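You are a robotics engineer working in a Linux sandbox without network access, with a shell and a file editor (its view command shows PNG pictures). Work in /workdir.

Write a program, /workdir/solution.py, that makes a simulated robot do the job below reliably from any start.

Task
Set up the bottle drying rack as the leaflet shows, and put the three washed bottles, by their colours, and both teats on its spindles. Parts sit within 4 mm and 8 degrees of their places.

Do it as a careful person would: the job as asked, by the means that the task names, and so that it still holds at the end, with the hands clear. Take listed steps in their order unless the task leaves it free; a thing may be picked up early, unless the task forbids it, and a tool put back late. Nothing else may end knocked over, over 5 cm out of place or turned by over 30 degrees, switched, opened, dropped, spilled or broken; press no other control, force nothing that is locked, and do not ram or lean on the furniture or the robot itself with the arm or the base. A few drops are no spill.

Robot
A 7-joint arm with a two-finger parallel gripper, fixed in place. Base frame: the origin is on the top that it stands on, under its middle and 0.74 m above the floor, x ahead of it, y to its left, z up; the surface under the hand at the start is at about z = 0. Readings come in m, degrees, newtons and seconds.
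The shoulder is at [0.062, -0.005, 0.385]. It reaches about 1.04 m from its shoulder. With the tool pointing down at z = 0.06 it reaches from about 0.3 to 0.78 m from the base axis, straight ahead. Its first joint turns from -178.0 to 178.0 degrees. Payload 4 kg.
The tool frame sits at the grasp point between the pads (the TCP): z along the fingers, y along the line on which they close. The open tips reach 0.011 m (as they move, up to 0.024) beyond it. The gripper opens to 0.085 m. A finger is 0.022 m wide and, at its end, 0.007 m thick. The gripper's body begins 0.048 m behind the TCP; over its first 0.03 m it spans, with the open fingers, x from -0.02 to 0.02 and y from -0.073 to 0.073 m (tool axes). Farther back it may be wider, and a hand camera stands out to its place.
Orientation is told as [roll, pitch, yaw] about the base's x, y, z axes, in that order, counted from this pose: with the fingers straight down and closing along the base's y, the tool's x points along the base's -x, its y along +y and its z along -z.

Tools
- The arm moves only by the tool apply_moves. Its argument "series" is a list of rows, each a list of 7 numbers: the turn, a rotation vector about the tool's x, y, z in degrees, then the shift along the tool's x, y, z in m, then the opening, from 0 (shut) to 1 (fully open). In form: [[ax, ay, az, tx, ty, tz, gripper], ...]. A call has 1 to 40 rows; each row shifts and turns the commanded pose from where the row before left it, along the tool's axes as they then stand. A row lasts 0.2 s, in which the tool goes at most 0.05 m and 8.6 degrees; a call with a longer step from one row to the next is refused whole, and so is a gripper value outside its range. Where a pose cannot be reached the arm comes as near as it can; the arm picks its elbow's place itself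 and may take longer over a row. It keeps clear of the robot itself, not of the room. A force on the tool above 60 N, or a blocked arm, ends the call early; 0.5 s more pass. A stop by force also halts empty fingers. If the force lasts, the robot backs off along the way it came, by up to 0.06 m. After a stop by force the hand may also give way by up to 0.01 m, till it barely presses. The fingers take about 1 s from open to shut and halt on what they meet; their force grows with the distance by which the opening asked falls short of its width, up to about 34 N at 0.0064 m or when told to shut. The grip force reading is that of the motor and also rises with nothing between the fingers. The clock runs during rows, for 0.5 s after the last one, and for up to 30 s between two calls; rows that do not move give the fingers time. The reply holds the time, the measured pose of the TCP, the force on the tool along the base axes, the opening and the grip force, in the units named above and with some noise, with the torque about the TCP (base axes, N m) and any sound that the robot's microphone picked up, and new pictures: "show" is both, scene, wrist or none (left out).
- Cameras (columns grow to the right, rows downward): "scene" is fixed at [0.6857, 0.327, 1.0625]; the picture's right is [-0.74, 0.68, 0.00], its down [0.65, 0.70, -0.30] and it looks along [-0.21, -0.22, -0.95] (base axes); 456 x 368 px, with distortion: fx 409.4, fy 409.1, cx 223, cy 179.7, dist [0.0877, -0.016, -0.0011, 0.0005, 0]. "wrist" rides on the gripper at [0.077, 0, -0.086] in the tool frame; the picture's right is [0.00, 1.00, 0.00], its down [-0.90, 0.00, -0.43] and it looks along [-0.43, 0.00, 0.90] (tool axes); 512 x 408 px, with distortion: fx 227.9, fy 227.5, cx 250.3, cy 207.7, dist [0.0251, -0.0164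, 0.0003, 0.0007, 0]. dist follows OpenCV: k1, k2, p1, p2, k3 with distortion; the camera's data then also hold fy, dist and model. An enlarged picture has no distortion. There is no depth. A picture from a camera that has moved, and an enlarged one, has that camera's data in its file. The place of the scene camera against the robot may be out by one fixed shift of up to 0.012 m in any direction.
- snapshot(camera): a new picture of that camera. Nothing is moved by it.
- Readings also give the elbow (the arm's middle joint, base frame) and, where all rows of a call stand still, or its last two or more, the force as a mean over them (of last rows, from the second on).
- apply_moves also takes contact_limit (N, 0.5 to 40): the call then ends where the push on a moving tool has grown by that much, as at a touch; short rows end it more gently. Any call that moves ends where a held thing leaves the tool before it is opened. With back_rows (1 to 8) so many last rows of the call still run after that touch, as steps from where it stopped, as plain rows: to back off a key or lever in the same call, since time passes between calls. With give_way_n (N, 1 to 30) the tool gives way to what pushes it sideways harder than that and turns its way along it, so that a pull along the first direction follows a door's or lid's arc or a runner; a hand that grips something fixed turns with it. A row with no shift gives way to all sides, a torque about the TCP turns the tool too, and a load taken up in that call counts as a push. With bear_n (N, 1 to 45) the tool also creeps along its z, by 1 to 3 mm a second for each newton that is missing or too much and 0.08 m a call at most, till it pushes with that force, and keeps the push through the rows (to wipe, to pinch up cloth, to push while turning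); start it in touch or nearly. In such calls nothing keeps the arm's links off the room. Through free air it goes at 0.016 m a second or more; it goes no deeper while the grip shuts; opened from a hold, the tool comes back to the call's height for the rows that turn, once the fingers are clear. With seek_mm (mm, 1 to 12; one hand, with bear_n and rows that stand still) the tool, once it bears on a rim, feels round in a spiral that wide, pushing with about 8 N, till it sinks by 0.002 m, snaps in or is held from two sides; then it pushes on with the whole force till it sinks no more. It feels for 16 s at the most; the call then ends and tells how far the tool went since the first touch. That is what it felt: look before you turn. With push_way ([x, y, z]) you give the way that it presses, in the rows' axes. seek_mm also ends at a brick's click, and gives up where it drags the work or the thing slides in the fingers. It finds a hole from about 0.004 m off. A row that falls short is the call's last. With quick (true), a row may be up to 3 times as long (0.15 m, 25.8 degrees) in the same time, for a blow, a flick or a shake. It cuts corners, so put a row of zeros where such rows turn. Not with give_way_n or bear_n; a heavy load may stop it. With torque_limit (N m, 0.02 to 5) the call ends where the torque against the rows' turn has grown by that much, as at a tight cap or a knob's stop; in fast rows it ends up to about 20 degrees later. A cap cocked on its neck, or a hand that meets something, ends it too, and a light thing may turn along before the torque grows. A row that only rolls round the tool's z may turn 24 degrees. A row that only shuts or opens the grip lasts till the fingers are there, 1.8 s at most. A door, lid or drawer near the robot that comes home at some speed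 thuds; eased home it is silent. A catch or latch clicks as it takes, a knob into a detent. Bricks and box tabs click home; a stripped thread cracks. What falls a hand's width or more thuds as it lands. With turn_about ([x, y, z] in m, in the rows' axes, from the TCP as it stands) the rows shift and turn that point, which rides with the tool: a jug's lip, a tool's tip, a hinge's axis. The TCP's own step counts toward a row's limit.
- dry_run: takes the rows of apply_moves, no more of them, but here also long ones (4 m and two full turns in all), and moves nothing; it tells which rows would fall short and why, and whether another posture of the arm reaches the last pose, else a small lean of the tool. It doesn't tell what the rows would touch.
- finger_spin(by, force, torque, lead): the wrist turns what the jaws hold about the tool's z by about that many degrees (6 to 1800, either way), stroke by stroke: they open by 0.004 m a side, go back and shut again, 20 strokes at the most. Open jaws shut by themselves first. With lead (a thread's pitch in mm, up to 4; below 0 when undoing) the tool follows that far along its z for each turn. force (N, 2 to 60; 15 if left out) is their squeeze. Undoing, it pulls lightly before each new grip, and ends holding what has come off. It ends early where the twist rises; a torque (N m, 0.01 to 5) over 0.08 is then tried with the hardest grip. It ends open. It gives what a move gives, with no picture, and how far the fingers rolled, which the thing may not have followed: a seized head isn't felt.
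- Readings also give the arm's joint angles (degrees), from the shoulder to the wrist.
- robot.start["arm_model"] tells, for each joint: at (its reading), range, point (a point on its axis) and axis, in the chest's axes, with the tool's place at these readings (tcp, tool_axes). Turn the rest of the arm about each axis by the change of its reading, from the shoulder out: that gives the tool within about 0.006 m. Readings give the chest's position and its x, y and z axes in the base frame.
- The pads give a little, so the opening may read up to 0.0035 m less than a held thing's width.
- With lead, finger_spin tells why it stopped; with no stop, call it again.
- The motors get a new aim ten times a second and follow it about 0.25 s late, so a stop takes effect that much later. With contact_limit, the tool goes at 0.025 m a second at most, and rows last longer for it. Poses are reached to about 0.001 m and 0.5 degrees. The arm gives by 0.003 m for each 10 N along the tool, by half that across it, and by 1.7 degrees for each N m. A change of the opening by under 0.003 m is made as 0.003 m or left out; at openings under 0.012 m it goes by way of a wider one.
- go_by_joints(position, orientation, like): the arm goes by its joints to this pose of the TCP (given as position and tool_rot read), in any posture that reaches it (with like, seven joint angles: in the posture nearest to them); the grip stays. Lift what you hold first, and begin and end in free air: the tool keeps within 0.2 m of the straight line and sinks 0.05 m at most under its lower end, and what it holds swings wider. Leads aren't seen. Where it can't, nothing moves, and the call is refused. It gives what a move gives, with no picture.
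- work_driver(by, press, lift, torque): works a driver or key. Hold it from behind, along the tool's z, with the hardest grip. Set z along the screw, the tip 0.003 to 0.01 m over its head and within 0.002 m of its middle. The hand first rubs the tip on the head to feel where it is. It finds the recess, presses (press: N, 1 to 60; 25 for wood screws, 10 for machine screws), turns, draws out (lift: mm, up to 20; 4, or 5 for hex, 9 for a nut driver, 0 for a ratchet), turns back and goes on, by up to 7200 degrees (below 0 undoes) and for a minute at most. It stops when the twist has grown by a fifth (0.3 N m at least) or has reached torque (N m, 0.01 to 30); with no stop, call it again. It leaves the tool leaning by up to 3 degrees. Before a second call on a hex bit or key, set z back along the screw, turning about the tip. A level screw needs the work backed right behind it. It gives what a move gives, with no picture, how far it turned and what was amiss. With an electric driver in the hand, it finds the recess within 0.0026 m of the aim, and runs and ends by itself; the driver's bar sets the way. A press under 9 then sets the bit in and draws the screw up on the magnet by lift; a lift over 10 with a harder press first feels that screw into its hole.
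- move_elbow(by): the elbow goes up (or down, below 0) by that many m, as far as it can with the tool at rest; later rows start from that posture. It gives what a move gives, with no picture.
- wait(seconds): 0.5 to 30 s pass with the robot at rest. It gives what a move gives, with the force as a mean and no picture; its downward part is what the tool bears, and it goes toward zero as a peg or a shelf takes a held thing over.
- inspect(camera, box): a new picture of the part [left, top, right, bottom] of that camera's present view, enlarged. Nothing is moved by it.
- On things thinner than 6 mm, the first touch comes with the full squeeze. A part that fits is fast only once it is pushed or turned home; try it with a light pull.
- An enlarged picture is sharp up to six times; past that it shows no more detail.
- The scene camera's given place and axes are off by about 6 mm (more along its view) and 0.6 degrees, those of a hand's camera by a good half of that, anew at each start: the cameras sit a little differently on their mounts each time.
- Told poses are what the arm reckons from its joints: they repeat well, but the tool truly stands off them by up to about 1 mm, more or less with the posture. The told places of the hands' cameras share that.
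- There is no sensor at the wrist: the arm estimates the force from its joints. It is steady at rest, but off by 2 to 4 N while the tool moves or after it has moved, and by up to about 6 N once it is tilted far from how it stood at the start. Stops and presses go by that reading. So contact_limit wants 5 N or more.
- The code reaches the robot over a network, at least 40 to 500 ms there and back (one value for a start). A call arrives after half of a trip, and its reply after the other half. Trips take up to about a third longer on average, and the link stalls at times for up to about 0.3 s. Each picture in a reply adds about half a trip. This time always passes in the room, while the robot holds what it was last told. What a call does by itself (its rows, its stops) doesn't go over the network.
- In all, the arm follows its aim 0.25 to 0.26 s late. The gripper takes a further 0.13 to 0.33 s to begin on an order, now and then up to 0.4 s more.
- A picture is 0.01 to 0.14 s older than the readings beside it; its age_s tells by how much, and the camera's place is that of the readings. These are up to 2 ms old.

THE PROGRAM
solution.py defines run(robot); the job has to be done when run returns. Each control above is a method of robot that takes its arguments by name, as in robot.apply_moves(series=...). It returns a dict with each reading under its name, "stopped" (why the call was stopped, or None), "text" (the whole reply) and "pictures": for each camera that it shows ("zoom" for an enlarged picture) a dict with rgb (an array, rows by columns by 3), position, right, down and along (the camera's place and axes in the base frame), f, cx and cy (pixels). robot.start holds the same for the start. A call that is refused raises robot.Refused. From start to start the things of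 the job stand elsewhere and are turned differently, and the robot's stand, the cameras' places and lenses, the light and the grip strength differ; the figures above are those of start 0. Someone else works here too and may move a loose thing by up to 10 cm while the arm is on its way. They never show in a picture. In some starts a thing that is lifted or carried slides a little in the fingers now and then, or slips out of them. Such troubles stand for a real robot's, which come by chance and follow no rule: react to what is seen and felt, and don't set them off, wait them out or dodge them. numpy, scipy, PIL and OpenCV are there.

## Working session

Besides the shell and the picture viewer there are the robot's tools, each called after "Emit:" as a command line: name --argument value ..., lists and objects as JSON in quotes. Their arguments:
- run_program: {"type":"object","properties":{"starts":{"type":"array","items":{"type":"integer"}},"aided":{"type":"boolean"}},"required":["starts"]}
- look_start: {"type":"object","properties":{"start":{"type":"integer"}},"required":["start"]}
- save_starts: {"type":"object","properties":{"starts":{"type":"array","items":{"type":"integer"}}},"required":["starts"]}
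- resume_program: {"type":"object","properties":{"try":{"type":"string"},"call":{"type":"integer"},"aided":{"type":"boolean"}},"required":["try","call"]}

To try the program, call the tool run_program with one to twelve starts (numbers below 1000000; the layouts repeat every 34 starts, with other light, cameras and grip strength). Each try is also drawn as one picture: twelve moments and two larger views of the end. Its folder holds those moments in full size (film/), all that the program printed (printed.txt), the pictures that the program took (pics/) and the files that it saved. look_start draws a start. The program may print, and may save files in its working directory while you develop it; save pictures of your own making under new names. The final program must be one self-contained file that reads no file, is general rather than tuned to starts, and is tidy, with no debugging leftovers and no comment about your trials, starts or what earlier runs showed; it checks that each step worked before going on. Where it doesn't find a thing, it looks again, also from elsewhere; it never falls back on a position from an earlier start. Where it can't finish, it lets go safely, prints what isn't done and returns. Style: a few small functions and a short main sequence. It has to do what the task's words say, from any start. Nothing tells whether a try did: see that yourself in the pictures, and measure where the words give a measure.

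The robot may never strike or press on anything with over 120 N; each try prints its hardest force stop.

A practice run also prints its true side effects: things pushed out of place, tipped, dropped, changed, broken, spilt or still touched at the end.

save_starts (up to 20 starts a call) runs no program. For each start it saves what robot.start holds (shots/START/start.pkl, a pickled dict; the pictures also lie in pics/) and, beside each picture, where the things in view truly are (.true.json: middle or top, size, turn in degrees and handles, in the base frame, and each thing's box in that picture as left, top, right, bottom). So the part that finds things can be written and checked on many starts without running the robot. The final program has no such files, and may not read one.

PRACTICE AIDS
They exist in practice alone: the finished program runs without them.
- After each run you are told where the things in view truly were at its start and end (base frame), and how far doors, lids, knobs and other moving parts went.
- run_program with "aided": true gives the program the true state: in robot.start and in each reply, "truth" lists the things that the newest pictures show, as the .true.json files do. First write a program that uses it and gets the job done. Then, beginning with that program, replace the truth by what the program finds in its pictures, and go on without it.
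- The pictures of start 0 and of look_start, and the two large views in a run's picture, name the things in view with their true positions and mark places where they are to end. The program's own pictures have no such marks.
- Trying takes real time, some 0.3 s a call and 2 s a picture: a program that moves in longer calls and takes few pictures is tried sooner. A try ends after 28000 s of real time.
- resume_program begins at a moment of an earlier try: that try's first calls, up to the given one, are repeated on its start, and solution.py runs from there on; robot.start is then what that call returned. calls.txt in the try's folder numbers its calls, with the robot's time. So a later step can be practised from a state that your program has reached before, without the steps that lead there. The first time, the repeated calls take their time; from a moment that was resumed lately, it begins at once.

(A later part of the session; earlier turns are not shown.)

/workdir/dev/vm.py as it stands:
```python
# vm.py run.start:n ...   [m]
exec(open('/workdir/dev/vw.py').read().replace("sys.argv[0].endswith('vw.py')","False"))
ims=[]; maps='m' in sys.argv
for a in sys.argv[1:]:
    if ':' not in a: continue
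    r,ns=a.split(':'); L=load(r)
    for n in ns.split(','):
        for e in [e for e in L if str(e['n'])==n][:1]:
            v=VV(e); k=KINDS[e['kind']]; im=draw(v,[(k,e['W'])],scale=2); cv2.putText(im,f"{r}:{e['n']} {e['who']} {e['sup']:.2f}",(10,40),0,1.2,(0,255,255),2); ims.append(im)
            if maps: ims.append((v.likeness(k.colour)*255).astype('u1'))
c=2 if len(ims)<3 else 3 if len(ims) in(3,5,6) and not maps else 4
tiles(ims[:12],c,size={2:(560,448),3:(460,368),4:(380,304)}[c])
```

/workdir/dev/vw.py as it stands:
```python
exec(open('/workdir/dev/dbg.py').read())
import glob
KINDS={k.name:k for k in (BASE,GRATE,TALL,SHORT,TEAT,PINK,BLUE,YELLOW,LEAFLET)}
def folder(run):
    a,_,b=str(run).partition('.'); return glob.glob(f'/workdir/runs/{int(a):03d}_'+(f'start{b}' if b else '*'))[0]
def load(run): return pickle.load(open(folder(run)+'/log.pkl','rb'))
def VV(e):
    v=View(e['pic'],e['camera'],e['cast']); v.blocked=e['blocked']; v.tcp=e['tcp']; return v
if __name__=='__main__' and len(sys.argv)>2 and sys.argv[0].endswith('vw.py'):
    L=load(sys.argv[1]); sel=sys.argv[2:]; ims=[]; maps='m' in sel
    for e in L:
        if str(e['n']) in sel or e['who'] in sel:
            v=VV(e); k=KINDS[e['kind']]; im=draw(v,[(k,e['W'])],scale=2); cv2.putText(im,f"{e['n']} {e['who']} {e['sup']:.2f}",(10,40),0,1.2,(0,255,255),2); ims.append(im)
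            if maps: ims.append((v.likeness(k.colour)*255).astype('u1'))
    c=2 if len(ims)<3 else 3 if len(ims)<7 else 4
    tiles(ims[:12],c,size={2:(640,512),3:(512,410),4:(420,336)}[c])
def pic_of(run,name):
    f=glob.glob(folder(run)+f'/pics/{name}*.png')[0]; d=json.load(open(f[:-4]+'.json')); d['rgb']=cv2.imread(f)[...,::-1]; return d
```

```bash
cd /workdir; python3 dev/vm.py 23.24:170,182 23.1:172,196 23.8:193 23.24:284
```

```text
(no output)
```

View /workdir/v/s.png

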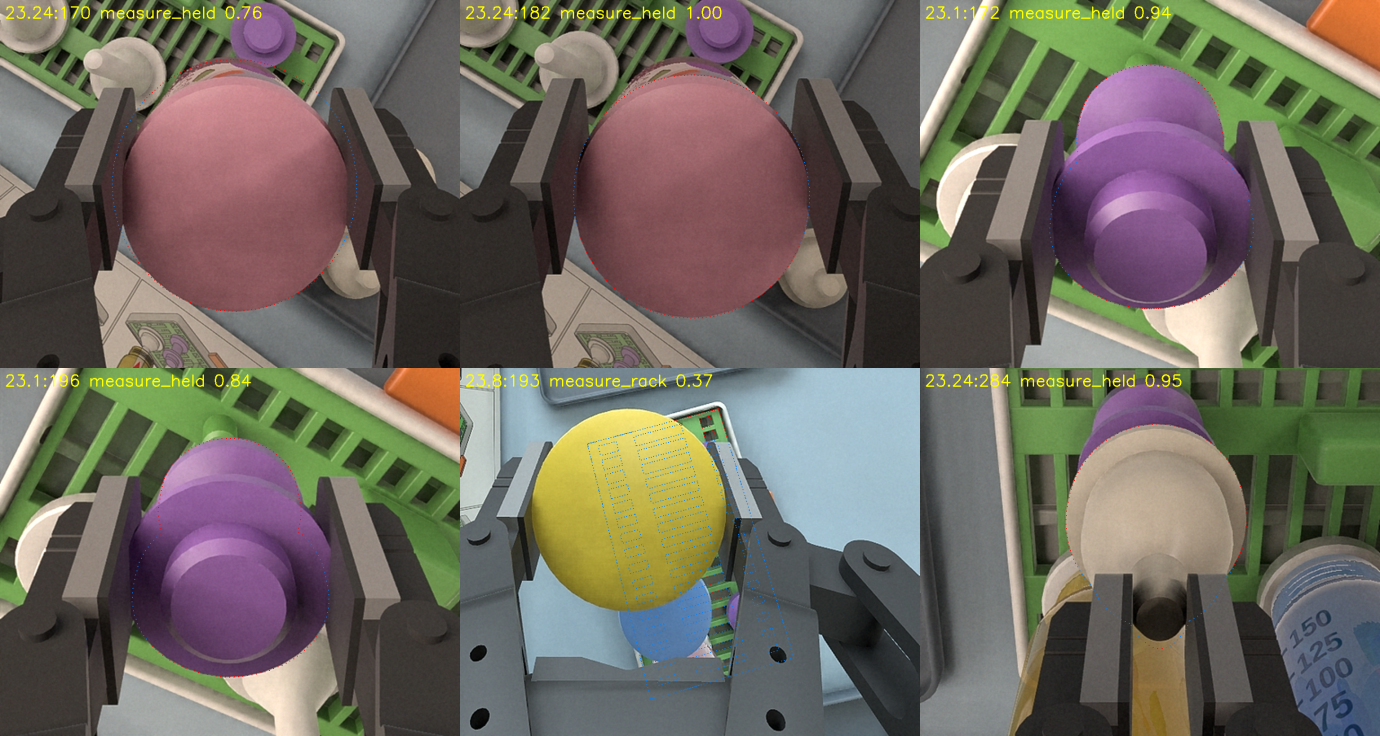

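```bash
cd /workdir; wc -l dev/*.py; cat dev/p1.py
```

```text
   34 dev/col.py
   19 dev/dbg.py
    4 dev/ed.py
   99 dev/hooks.py
   16 dev/lay.py
   60 dev/lib0.py
   17 dev/m2.py
   28 dev/meas.py
  189 dev/p1.py
  227 dev/p2.py
  179 dev/p3.py
  348 dev/p4.py
    9 dev/refit.py
    6 dev/resume.py
   17 dev/t1.py
   10 dev/t10.py
   12 dev/t11.py
   15 dev/t2.py
   35 dev/t3.py
   24 dev/t4.py
   22 dev/t5.py
   21 dev/t6.py
   14 dev/t7.py
    9 dev/t8.py
    9 dev/t9.py
   12 dev/vm.py
   18 dev/vw.py
   19 dev/x1.py
   20 dev/x2.py
   36 dev/x3.py
   22 dev/x4.py
    8 dev/x5.py
   18 dev/x6.py
    6 dev/x7.py
 1582 total
"""Set up the bottle drying rack as its leaflet shows.

Every part has a small model made of convex pieces. The outline of a model is matched to the
pictures to find a loose part, to see how it lies in the fingers and to check how it sits.
Poses are 4 x 4 matrices in the robot's base frame; lengths are in m and angles in degrees.
"""
from dataclasses import dataclass
from itertools import product

import cv2
import numpy as np
from numpy.linalg import inv, norm
from scipy.optimize import least_squares
from scipy.spatial import ConvexHull
from scipy.spatial.transform import Rotation

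MM = 0.001
UP = np.array([0.0, 0.0, 1.0])
FLOOR = 2 * MM    # midway between the table and a tray's floor


class Setback(Exception):
    """Something went amiss that calls for another look and another attempt."""


# ---------------------------------------------------------------- geometry

def pose(place=(0, 0, 0), turn=(0, 0, 0)):
    """The pose with this place and this rotation vector."""
    matrix = np.eye(4)
    matrix[:3, :3] = Rotation.from_rotvec(turn, degrees=True).as_matrix()
    matrix[:3, 3] = place
    return matrix


def raised(matrix, height):
    return pose(height * UP) @ matrix


def at_height(matrix, height):
    return raised(matrix, height - matrix[2, 3])


def spun(matrix, angle):
    """The pose turned about the vertical through its origin."""
    return pose(matrix[:3, 3], angle * UP) @ pose(-matrix[:3, 3]) @ matrix


def apart(first, second):
    return norm(first[:3, 3] - second[:3, 3])


def turn_of(matrix):
    return Rotation.from_matrix(matrix[:3, :3]).as_rotvec(degrees=True)


def placed(matrix, points):
    return np.asarray(points) @ matrix[:3, :3].T + matrix[:3, 3]


def unit(vectors):
    return vectors / np.maximum(norm(vectors, axis=-1, keepdims=True), 1e-12)


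def wrap(angle):
    return (angle + 180) % 360 - 180


def heading(vector):
    return np.degrees(np.arctan2(vector[1], vector[0]))


def lean(matrix):
    """The angle between a part's axis and the vertical."""
    return np.degrees(np.arccos(np.clip(matrix[2, 2], -1, 1)))


def ramp(value, zero, one):
    return np.clip((value - zero) / (one - zero), 0, 1)


# ---------------------------------------------------------------- the parts (sizes in mm)

def lathe(*profile, at=(0, 0), flats=(0, 0)):
    """A round piece from (radius, height) pairs; flats stretch it into a rounded box."""
    angles = np.radians(np.arange(4.5, 360, 9))
    ring = np.c_[np.cos(angles), np.sin(angles)]
    return MM * np.vstack([np.c_[at + np.sign(ring) * flats + radius * ring, np.full(len(ring), height)]
                           for radius, height in profile])


def block(x, y, z):
    return MM * np.array(list(product(x, y, z)), float)


def skin(piece, spacing):
    """Points all over a convex piece, about this far apart, the outermost among them."""
    count = int(np.ptp(piece, axis=0).max() / spacing) + 2
    weights = np.array([(a, b, count - a - b) for a in range(count + 1) for b in range(count + 1 - a)]) / count
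    points = (weights @ piece[ConvexHull(piece).simplices]).reshape(-1, 3)
    outward = abs((points - piece.min(0)) / np.ptp(piece, axis=0) - 0.5).sum(1)
    points = points[np.argsort(-outward)]
    return points[np.unique(np.round(points / spacing), axis=0, return_index=True)[1]]


@dataclass(eq=False)
class Kind:
    name: str
    colour: str
    pieces: list
    grip_at: tuple = (0, 0, 0)    # where the TCP goes
    width: float = 0              # between the fingers there
    spare: float = 14 * MM        # by how much the fingers open wider to take it
    soft: bool = False            # whether the grip squashes it
    entry: float = 0              # how far the part goes down over or into its seat
    dim_below: float = -1         # edges under this height lie in shadow
    plain: float = 0.36           # the contrast along its outline from which it counts as seen
    sure: float = 0.5             # the share of its outline that a close view has to show
    round: bool = True
    marks: tuple = None           # a second colour that tells front from back: (colour, points)

    def __post_init__(self):
        self.points = np.vstack(self.pieces)
        self.middle = (self.points.min(0) + self.points.max(0)) / 2
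        self.half = np.ptp(self.points, axis=0) / 2
        self.size = self.half[:2].mean()
        self.body = self.pieces if self.round else self.pieces[:1]
        self.cloud = np.vstack([skin(piece, 7 * MM + self.size / 15) for piece in self.pieces])


def top_of(kind, where):
    return placed(where, kind.points)[:, 2].max()


REAR_PEGS = [(-74, 27), (0, 27), (74, 27)]
FRONT_PEGS = [(-62, -33), (62, -33)]

TAB = block((-12, 0, 12), (-80, -76), [10])
DRAWINGS = MM * np.array([(x, 0.53 * z - 96, z) for x, z in (
    (-57, 180), (49, 160), (143, 163), (-160, 38), (-58, 42), (44, 51), (152, 51))])

BASE = Kind("drip base", "rack", round=False, plain=0.25, marks=("tab", TAB), pieces=[
    lathe((4, 0), (7, 1), (8, 4), (8, 23.5), (7.5, 24.6), (6.5, 25), flats=(102, 57))])
GRATE = Kind("grate", "green", round=False, plain=0.17, dim_below=7 * MM,
             grip_at=(0, -33 * MM, 36 * MM), width=14 * MM, entry=12 * MM, pieces=[
    *[block((-105, 105), y, (0, 8)) for y in ((-60, -52), (-41, -25), (19, 35), (52, 60))],
    *[block((x - 2, x + 2), (-60, 60), (0, 8)) for x in np.linspace(-103, 103, 17)],
    *[lathe((5, 8), (5, 19), (4, 20), at=peg) for peg in REAR_PEGS + FRONT_PEGS],
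    lathe((2, 8), (2, 34), (0.5, 36), at=(0, -33), flats=(14, 5))])
GRATE.body = [block((-105, 105), (-60, 60), (0, 8))]
TALL = Kind("tall spindle", "white", grip_at=(0, 0, 84 * MM), width=12 * MM, entry=12 * MM, pieces=[
    lathe((23, 0), (24, 1), (24, 7), (23, 8)), lathe((16, 8), (16, 16), (6.5, 28)),
    lathe((6.5, 28), (5.5, 91), (4, 94))])
SHORT = Kind("short spindle", "purple", grip_at=(0, 0, 43 * MM), width=38 * MM, entry=12 * MM, pieces=[
    lathe((16, 0), (17, 1), (17, 8), (9, 12)), lathe((9, 12), (7.9, 32)),
    lathe((7.9, 32), (19, 35), (19, 39)), lathe((11.5, 39), (11.5, 46), (9.6, 48))])
TEAT = Kind("teat", "cream", grip_at=(0, 0, 53 * MM), width=12 * MM, soft=True, entry=8 * MM, pieces=[
    lathe((23.1, 0), (23.1, 3)), lathe((18.7, 3), (18.6, 13), (16.7, 18), (11.5, 23), (6, 28)),
    lathe((6, 28), (6.2, 37), (4, 41))])
PINK, BLUE, YELLOW = (
    Kind(f"{colour} bottle", colour, grip_at=(0, 0, 90 * MM), width=52 * MM, entry=86 * MM, sure=0.33, pieces=[
        lathe((20, 0), (20, 16)), lathe((20, 16), (26, 30), (26, 106), (24, 108))])
    for colour in ("pink", "blue", "yellow"))
LEAFLET = Kind("leaflet", "paper", round=False, plain=0.1, marks=("print", DRAWINGS), pieces=[
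    MM * np.array([(x, y, z) for x in (-210, 210) for y, z in ((-96, 0), (44, 265), (96, 0))])])

GRATE_IN_BASE = pose((0, 0, 13 * MM))


@dataclass(eq=False)
class Step:
    kind: Kind
    seat: np.ndarray    # in the axes of the seated grate, whose handle and the base's tab are toward -y

    def __iter__(self):
        return iter((self.kind, self.seat))


STEPS = [Step(kind, pose(MM * np.array([*peg, height]))) for kind, peg, height in [
    (GRATE, (0, 0), 0),
    *[(TALL, peg, 8) for peg in REAR_PEGS],
    *[(SHORT, peg, 8) for peg in FRONT_PEGS],
    *[(bottle, peg, 16) for bottle, peg in zip((PINK, BLUE, YELLOW), REAR_PEGS)],
    *[(TEAT, peg, 47.5) for peg in FRONT_PEGS]]]


def covered(step, steps):
    """Whether the part of one of the steps sits over that of this step."""
    return any(norm((other.seat - step.seat)[:2, 3]) < MM < (other.seat - step.seat)[2, 3] for other in steps)
```

```bash
cd /workdir; cat dev/p2.py
```

```text
# ---------------------------------------------------------------- seeing

# A tint is the pair log(R/G), log(B/G). A pale colour has a tint. The others have a hue in that plane,
# the strengths at which they begin and at which they are plain, and the brightness under which they fade.
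HUES = {"green": (-127, 0.05, 0.5, 1), "yellow": (-80, 0.12, 0.5, 0.25), "orange": (-50, 0.15, 0.5, 0.25),
        "pink": (22, 0.05, 0.25, 0.25), "purple": (60, 0.1, 0.45, 0.25), "blue": (132, 0.17, 0.36, 0.2)}
PALE = {"white": (0, 0), "cream": (0.03, -0.065)}
TABLE_TINT = np.array([-0.105, 0.085])


def tint_of(rgb):
    logs = np.log(cv2.GaussianBlur(rgb, (0, 0), 0.7) + 6)
    return logs[..., [0, 2]] - logs[..., 1:2]


def colour_cast(picture):
    """The tint that white things have in this camera: it pairs with that of the pale blue table."""
    tint = tint_of(cv2.blur(picture["rgb"].astype("f4"), (3, 3)))[picture["rgb"].min(2) > 60]
    step, span = 0.005, 0.4
    counts = np.histogram2d(*tint.T, bins=round(2 * span / step), range=[(-span, span)] * 2)[0]
    counts = cv2.GaussianBlur(counts, (0, 0), 2.5)
    pairs = counts * np.roll(counts, -np.round(TABLE_TINT / step).astype(int), (0, 1))
    return (np.array(np.unravel_index(pairs.argmax(), pairs.shape)) + 0.5) * step - span


def camera_pose(picture):
    matrix = pose(picture["position"])
    matrix[:3, :3] = Rotation.from_matrix(np.c_[picture["right"], picture["down"], picture["along"]]).as_matrix()
    return matrix


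class View:
    """A picture without distortion, its camera's pose, and the pieces known to block the sight."""

    def __init__(self, picture, camera, cast, blockers=()):
        self.camera, self.eye, self.f = camera, camera[:3, 3], picture["f"]
        self.blocked = [rim_of(piece, self.eye) for piece in blockers]
        self.lens = np.array([[self.f, 0, picture["cx"]], [0, picture.get("fy", self.f), picture["cy"]], [0, 0, 1]])
        self.rgb = picture["rgb"].astype("f4")
        if "dist" in picture:
            self.rgb = cv2.undistort(self.rgb, self.lens, np.array(picture["dist"], float))
        self.tint = tint_of(self.rgb) - np.float32(cast)
        self.bright = cv2.GaussianBlur(self.rgb.max(2), (0, 0), 0.6)
        self.bright /= max(np.percentile(self.bright, 98), 1)
        self.maps = {}

    def likeness(self, colour):
        """How much each pixel looks like this colour, from 0 to 1."""
        if colour not in self.maps:
            if colour == "print":    # green drawings on white paper
                green, white = (cv2.GaussianBlur(self.likeness(name), (0, 0), 8) for name in ("green", "white"))
                like = ramp(green, 0.002, 0.02) * ramp(white, 0.1, 0.25)
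            elif colour == "tab":    # orange, widened for a rough match
                like = ramp(cv2.GaussianBlur(self.likeness("orange"), (0, 0), 6), 0, 0.2)
            elif colour == "rack":    # the white base, with or without the grate
                like = np.maximum(self.likeness("white"), self.likeness("green"))
            elif colour == "paper":    # white, with its print filled in
                like = cv2.morphologyEx(self.likeness("white"), cv2.MORPH_CLOSE, np.ones((17, 17)))
            elif colour in PALE:
                like = ramp(norm(self.tint - PALE[colour], axis=2), 0.085, 0.035) * ramp(self.bright, 0.25, 0.5)
            else:
                hue, begins, plain, dim = HUES[colour]
                like = ramp(abs(wrap(heading(self.tint.T).T - hue)), 28, 16)
                like *= ramp(norm(self.tint, axis=2) * ramp(self.bright, 0, dim), begins, plain)
            self.maps[colour] = like.astype("f4")
        return self.maps[colour]

    def pixels(self, points):
        rays = (points - self.eye) @ (self.lens @ self.camera[:3, :3].T).T
        return rays[..., :2] / np.maximum(rays[..., 2:], 1e-3)

    def holds(self, points):
        pixels = self.pixels(points)
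        return ((pixels > 3) & (pixels < np.array(self.rgb.shape[1::-1]) - 4)).all(-1)

    def sample(self, image, points):
        """The image's values at a two-dimensional array of points."""
        return cv2.remap(image, self.pixels(points).astype("f4"), None, cv2.INTER_LINEAR)


def rim_of(piece, eye):
    """The edges that bound a convex piece as seen from the eye, with their outward normals."""
    rays = unit(piece - eye)
    ahead = unit(rays.mean(0))
    side = unit(np.cross(ahead, (0.6, 0.8, 0.1)))
    flat = np.c_[rays @ side, rays @ np.cross(ahead, side)] / np.maximum(rays @ ahead, 0.02)[:, None]
    first = cv2.convexHull((1e3 * flat).astype("f4"), returnPoints=False).ravel()
    second = np.roll(first, -1)
    normals = np.cross(rays[second], rays[first])
    return piece[first], piece[second], unit(normals), norm(normals, axis=1)


def clear_of(rims, rays):
    """Which of the rays from the eye pass outside all these rims."""
    return np.all([np.ones(len(rays), bool)] + [(rays @ rim[2].T).max(1) > 0 for rim in rims], axis=0)


def outline(pieces, where, view, marks):
    """Up to so many points on the outline of these pieces, their outward normals, and which the view shows."""
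    rims = [rim_of(placed(where, piece), view.eye) for piece in pieces]
    starts, ends, normals, spans = (np.concatenate(column) for column in zip(*rims))
    ends_at = np.cumsum(spans)
    marks = np.linspace(0, ends_at[-1], marks, endpoint=False)
    edge = np.searchsorted(ends_at, marks, side="right")
    share = (ends_at[edge] - marks) / spans[edge]
    points, normals = ends[edge] + share[:, None] * (starts[edge] - ends[edge]), normals[edge]
    rays = points + 0.2 * MM * normals - view.eye
    outer = clear_of(rims, rays)
    shown = clear_of(view.blocked, rays) & view.holds(points)
    return points[outer], normals[outer], shown[outer]


def edge_offsets(view, colour, points, normals, reach):
    """How far along each normal the colour ends in the picture, and how clearly."""
    pixel = np.median(norm(points - view.eye, axis=1)) / view.f
    count = int(np.ceil(reach / pixel)) + 3
    steps = np.arange(-count, count + 1)
    lines = points[:, None] + pixel * steps[:, None] * normals[:, None]
    like, rgb = view.sample(view.likeness(colour), lines), view.sample(view.rgb, lines)
    fall = np.maximum(like[:, :-6] + like[:, 1:-5] - like[:, 5:-1] - like[:, 6:], 0) / 2
    slope = norm(rgb[:, 4:-2] - rgb[:, 2:-4], axis=2)
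    best = (fall ** 2 * slope * (1 - 0.5 * (steps[3:-3] / count) ** 2)).argmax(1)
    rows = np.arange(len(points))
    near = np.clip(best[:, None] + (-1, 0, 1), 0, slope.shape[1] - 1)
    weights = slope[rows[:, None], near] ** 2 + 1e-6
    return pixel * ((near * weights).sum(1) / weights.sum(1) + steps[3]), ramp(fall[rows, best], 0.08, 0.25)


def fit(kind, guess, view, slack, frame=None, reach=5 * MM):
    """Match the part's outline to the view; return its pose and the share of the outline that is there.

    slack: how far the guess may be off along and about the axes of frame (by default the base
    frame's axes at the part).
    """
    frame = pose(guess[:3, 3]) if frame is None else frame
    pixel = norm(placed(guess, kind.middle) - view.eye) / view.f
    prior = np.diag(1 / np.r_[slack[:3], np.radians(slack[3:])] ** 2)
    change, where = np.zeros(6), guess
    for attempt in range(9):
        width = max(reach * 0.65 ** attempt, 2.5 * pixel, 0.8 * MM)
        points, normals, shown = outline(kind.pieces, where, view, 100 * max(len(kind.pieces), 3))
        shown &= placed(inv(where), points)[:, 2] > kind.dim_below
        if shown.sum() < 25:
            return guess, 0.0
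        points, normals = points[shown], normals[shown]
        offsets, clear = edge_offsets(view, kind.colour, points, normals, width)
        along = normals @ frame[:3, :3]
        slopes = np.c_[along, np.cross(placed(inv(frame), points), along)]
        step = np.zeros(6)
        for scale in (1, 0.5, 0.25):
            weights = clear / (1 + ((offsets - slopes @ step) / (scale * width)) ** 2) ** 2
            weighted = slopes.T * weights * 25 / (len(points) * (0.2 * width) ** 2)
            step = np.linalg.solve(weighted @ slopes + prior, weighted @ offsets - prior @ change)
        change += step
        where = frame @ pose(change[:3], np.degrees(change[3:])) @ inv(frame) @ guess
    there = clear * (abs(offsets - slopes @ step) < max(1.2 * pixel, 0.7 * MM))
    return where, there.sum() / max(len(points), (0.4 if kind.round else 0.1) * len(shown))


def patches(kind, view, height):
    """The places at this height where the view shows a patch of the part's colour and size, best first."""
    span = np.arange(-1.1, 1.1, kind.size / 5)
    plane = np.dstack(np.meshgrid(span, span, height))
    like = view.sample(view.likeness(kind.marks[0] if kind.marks else kind.colour), plane)
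    peaks = cv2.GaussianBlur(like, (0, 0), 2.5) - cv2.GaussianBlur(like, (0, 0), 5)
    tops = (peaks == cv2.dilate(peaks, np.ones((7, 7)))) & (peaks > 0.02)
    return plane[tops][np.argsort(-peaks[tops])]


def best_shift(kind, guesses, view, step, count):
    """The guess, shifted by up to count steps, with the most colour inside its outline and the least outside."""
    shifts = step * np.array(list(product(range(-count, count + 1), range(-count, count + 1), [0])))[:, None]
    like, depth, results = view.likeness(kind.colour), max(step, 3 * MM), []
    for guess in guesses:
        points, normals, _ = outline(kind.body, guess, view, 100)
        inside, outside = points + shifts - depth * normals, points + shifts + depth * normals
        scores = np.mean((view.sample(like, inside) - view.sample(like, outside)) * view.holds(outside), axis=1)
        if kind.marks:
            scores *= view.sample(view.likeness(kind.marks[0]), placed(guess, kind.marks[1]) + shifts).mean(1)
        results.append((scores.max(), pose(shifts[scores.argmax(), 0]) @ guess))
    return max(results, key=lambda result: result[0])


def match(kind, guesses, view, slack, frame=None):
    """The part's pose near one of the guesses, or None if the view does not show it there."""
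    for step in (0, 3 * MM):
        starts = [best_shift(kind, [guess], view, step, 4)[1] for guess in guesses] if step else guesses
        where, _ = max((fit(kind, start, view, slack, frame) for start in starts), key=lambda result: result[1])
        where, support = fit(kind, where, view, slack, frame, reach=2 * MM)
        if support > kind.sure:
            return where
    return None


def tint_over(kind, where, view):
    points = placed(where, kind.cloud)
    return np.median(view.sample(view.tint, points[None])[0], axis=0)


def rightly_pale(kind, where, view):
    """Whether a white or cream part has its own tint rather than the other."""
    creamy = tint_over(kind, where, view) @ unit(np.array(PALE["cream"])) > 0.026
    return kind.colour not in PALE or creamy == (kind.colour == "cream")


def search(kind, view, floor=FLOOR):
    """Rough poses of the parts of this kind that stand in the view, the plainest first."""
    found, step = [], kind.size / 5
    for spot in patches(kind, view, floor + kind.points[:, 2].mean())[:12]:
        guesses = [pose((*spot[:2], floor), angle * UP) for angle in ([0] if kind.round else range(0, 360, 12))]
        score, guess = best_shift(kind, guesses, view, step, 5)
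        for finer in (2, 4, 8) if score > kind.plain / 3 else ():
            guesses = [spun(guess, angle) for angle in ([0] if kind.round else np.arange(-20, 21, 10) / finer)]
            score, guess = best_shift(kind, guesses, view, step / finer, 2)
        if score > kind.plain and rightly_pale(kind, guess, view):
            found.append((score, guess))
    return distinct([guess for _, guess in sorted(found, key=lambda result: -result[0])], kind)


def distinct(poses, kind):
    """The poses without those that overlap an earlier one."""
    kept = []
    for where in poses:
        if all(norm(where[:2, 3] - other[:2, 3]) > 1.3 * kind.size for other in kept):
            kept.append(where)
    return kept
```

```bash
cd /workdir; cat dev/p3.py
```

```text
# ---------------------------------------------------------------- the arm

SHOULDER = np.array([0.06, 0.0, 0.385])
UPPER_ARM, FOREARM, HAND = 0.421, 0.314, 0.31
FULL_OPENING = 85 * MM
STAND = skin(block((-130, 125), (-155, 275), (0, 105)), 20 * MM)
FINGERS_DOWN = pose(turn=(180, 0, 0))


def hand_pose(place, facing, tilt=0):
    """Fingers down with the camera toward the heading facing; tilt swings the fingertips that way."""
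    return pose(place, facing * UP) @ pose(turn=(0, -tilt, 0)) @ FINGERS_DOWN


def hand_blocks(opening):
    """The hand in the tool's axes: pads, finger links and palm, then wrist and camera."""
    half = min(opening / 2 / MM, 43)
    tip = 11 + 13 * np.sqrt(1 - (half / 43) ** 2)
    return [*[block((-11, 11), (side * half, side * (half + 12)), (tip - 38, tip)) for side in (-1, 1)],
            *[block((-19, 19), (side * half, side * (half + 30)), (-48, tip - 32)) for side in (-1, 1)],
            block((-20, 20), (-73, 73), (-78, -48)),
            block((-47, 47), (-50, 50), (-360, -70)), block((40, 100), (-45, 45), (-125, -70))]


def gap(blocks, where, cloud):
    """The least distance from these blocks, in this pose, to the cloud's points; at most 0.1."""
    lows, highs = np.min(blocks, axis=1)[:, None], np.max(blocks, axis=1)[:, None]
    points = placed(inv(where), cloud)
    points = points[((points > lows.min(0) - 0.1) & (points < highs.max(0) + 0.1)).all(1)]
    beyond = np.maximum(lows - points, points - highs)
    return np.min(norm(np.maximum(beyond, 0), axis=2) + np.minimum(beyond.max(2), 0), initial=0.1)


def stance(tcp, roll_near=0):
    """A pose as the arm takes it: heading, radius, height, the hand's roll and its swing from the vertical."""
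    offset, attitude = tcp[:3, 3] - SHOULDER, tcp @ FINGERS_DOWN
    *_, z, w = Rotation.from_matrix(attitude[:3, :3]).as_quat()
    facing = 2 * heading((w, z))
    roll = roll_near + wrap(facing - heading(offset) - roll_near)
    return np.array([heading(offset), norm(offset[:2]), tcp[2, 3], roll, *turn_of(spun(attitude, -facing))[:2]])


def pose_of(values):
    bearing, radius, height, roll, *swing = values
    return (pose(SHOULDER * (1, 1, 0), bearing * UP) @ pose((radius, 0, height), roll * UP)
            @ pose(turn=(*swing, 0)) @ FINGERS_DOWN)


def reachable(tcp):
    wrist = placed(tcp, (0, 0, -HAND)) - SHOULDER
    span, outward = norm(wrist), unit(wrist * (1, 1, 0))
    if not 0.255 < span < 0.718 or norm(wrist[:2]) < 0.15:
        return False
    dip = np.arccos((span ** 2 + FOREARM ** 2 - UPPER_ARM ** 2) / (2 * span * FOREARM)) - np.arcsin(wrist[2] / span)
    forearm = np.cos(dip) * outward - np.sin(dip) * UP
    return forearm @ tcp[:3, 2] > np.cos(np.radians(110))


def eased(between, stride=0.04):
    """Poses along the curve between(0..1), a row apart, with a gentle start and end."""
    probes = [between(share) for share in np.linspace(0, 1, 9)]
    rows = 8 * max(max(apart(a, b) / stride, norm(turn_of(inv(a) @ b)) / 7.5) for a, b in zip(probes, probes[1:]))
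    count = int(rows) + 3
    speeds = np.cumsum([min(row + 1, count - row, 3) for row in range(count)])
    return [between(share) for share in speeds / speeds[-1]]


class Arm:
    def __init__(self, robot):
        self.robot = robot
        self.read(robot.start)
        self.aim, self.opening = self.tcp, min(self.width, FULL_OPENING)

    def read(self, reply):
        attitude = Rotation.from_euler("xyz", reply["tool_rot"], degrees=True).as_rotvec(degrees=True)
        self.tcp = pose(reply["position"], attitude) @ pose(turn=(0, 180, 0))
        self.width, self.roll = reply["grip_width"], reply["joint angles"][-1]

    def follow(self, path, **options):
        """Go through these poses; return why the arm stopped early, or None."""
        for first in range(0, len(path), 40):
            goals = path[first:first + 40]
            steps = [inv(start) @ goal for start, goal in zip([self.aim, *goals], goals)]
            rows = [[*turn_of(step), *step[:3, 3], self.opening / FULL_OPENING] for step in steps]
            reply = self.robot.apply_moves(series=np.array(rows).tolist(), **options)
            self.read(reply)
            self.aim = goals[-1]
            if reply["stopped"]:
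                self.aim = self.tcp
                return reply["stopped"]
        miss, twist = apart(self.aim, self.tcp), norm(turn_of(inv(self.aim) @ self.tcp))
        if miss > 1.5 * MM or twist > 0.7:
            self.aim = self.tcp
        return "the arm fell short" if miss > 8 * MM or twist > 4 else None

    def line(self, goal, stride=0.04):
        start, turn = self.aim, turn_of(inv(self.aim) @ goal)
        return eased(lambda share: pose(share * (goal - start)[:3, 3]) @ start @ pose(turn=share * turn), stride)

    def move(self, path):
        if stopped := self.follow(path):
            raise Setback(stopped)

    def go(self, goal):
        self.move(self.line(goal))

    def settle(self, goal, point):
        """Go to the goal, and correct the aim till this point of the tool stands right over its place."""
        self.go(goal)
        for _ in range(3):
            miss = placed(goal - self.tcp, point) * (1, 1, 0)
            if norm(miss) < 0.5 * MM:
                break
            self.move([pose(miss / 2) @ self.aim])

    def rise_to(self, height):
        if height > self.aim[2, 3]:
            self.follow(self.line(at_height(self.aim, height)))

    def lower_to(self, height):
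        """Go slowly down till the TCP is at this height or something is touched."""
        self.follow(self.line(at_height(self.aim, height), stride=3.5 * MM), contact_limit=10)

    def travel(self, goal, is_clear):
        """Go up, across at the lowest height that is clear, and down to the goal."""
        start, end = stance(self.aim, self.roll), stance(goal, self.roll / 10)
        for height in np.arange(max(start[2], end[2]), 0.46, 0.01):
            corners = [start, np.r_[start[:2], height, start[3:]], np.r_[end[:2], height, end[3:]], end]
            if all(is_clear(pose_of(values)) for values in np.linspace(corners[1], corners[2], 30)):
                legs = [(a, b) for a, b in zip(corners, corners[1:]) if norm(b - a) > 1e-6]
                return self.move([step for a, b in legs for step in eased(lambda share: pose_of(a + share * (b - a)))])
        raise Setback("there is no clear way")

    def grip(self, opening):
        self.opening = float(np.clip(opening, 0, FULL_OPENING))
        self.follow([self.aim])

    def holds(self, width):
        """Whether the fingers are kept apart by a thing of about this width."""
        return self.width - self.opening > 1.1 * MM and abs(self.width - width) < 5 * MM


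class Cameras:
    """The two cameras, with the correction of the wrist camera's place on the hand."""

    def __init__(self, robot, arm):
        self.robot, self.arm = robot, arm
        self.first = robot.start["pictures"]["wrist"]
        self.mount, self.fix = inv(arm.tcp) @ camera_pose(self.first), np.eye(4)
        self.cast = None

    def scene(self):
        picture = self.robot.snapshot(camera="scene")["pictures"]["scene"]
        return View(picture, camera_pose(picture), colour_cast(picture))

    def wrist(self, around=None, blockers=()):
        """A view from the wrist, enlarged around these points if any are given; its tcp is the hand's pose."""
        if around is None:
            picture = self.robot.snapshot(camera="wrist")["pictures"]["wrist"]
        else:
            picture = self.robot.inspect(camera="wrist", box=self.box(around))["pictures"]["zoom"]
        if self.cast is None:
            self.cast = colour_cast(picture)
        tcp = camera_pose(picture) @ inv(self.mount)
        hand = [placed(tcp, piece) for piece in hand_blocks(self.arm.width)[:5] + hand_blocks(self.arm.width - 6 * MM)[:2]]
        view = View(picture, camera_pose(picture) @ self.fix, self.cast, [*hand, *blockers])
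        view.tcp = tcp
        return view

    def box(self, points):
        rays = placed(inv(self.arm.tcp @ self.mount @ self.fix), points)
        pixels = self.first["f"] * rays[:, :2] / np.maximum(rays[:, 2:], 0.02) + (self.first["cx"], self.first["cy"])
        size = np.array(self.first["rgb"].shape[1::-1])
        pixels = np.clip(pixels, 0, size)
        half = size / 2 * min(np.max((np.ptp(pixels, axis=0) + 45) / size), 1)
        middle = np.clip((pixels.min(0) + pixels.max(0)) / 2, half, size - half)
        return np.r_[middle - half, middle + half].round().astype(int).tolist()
```

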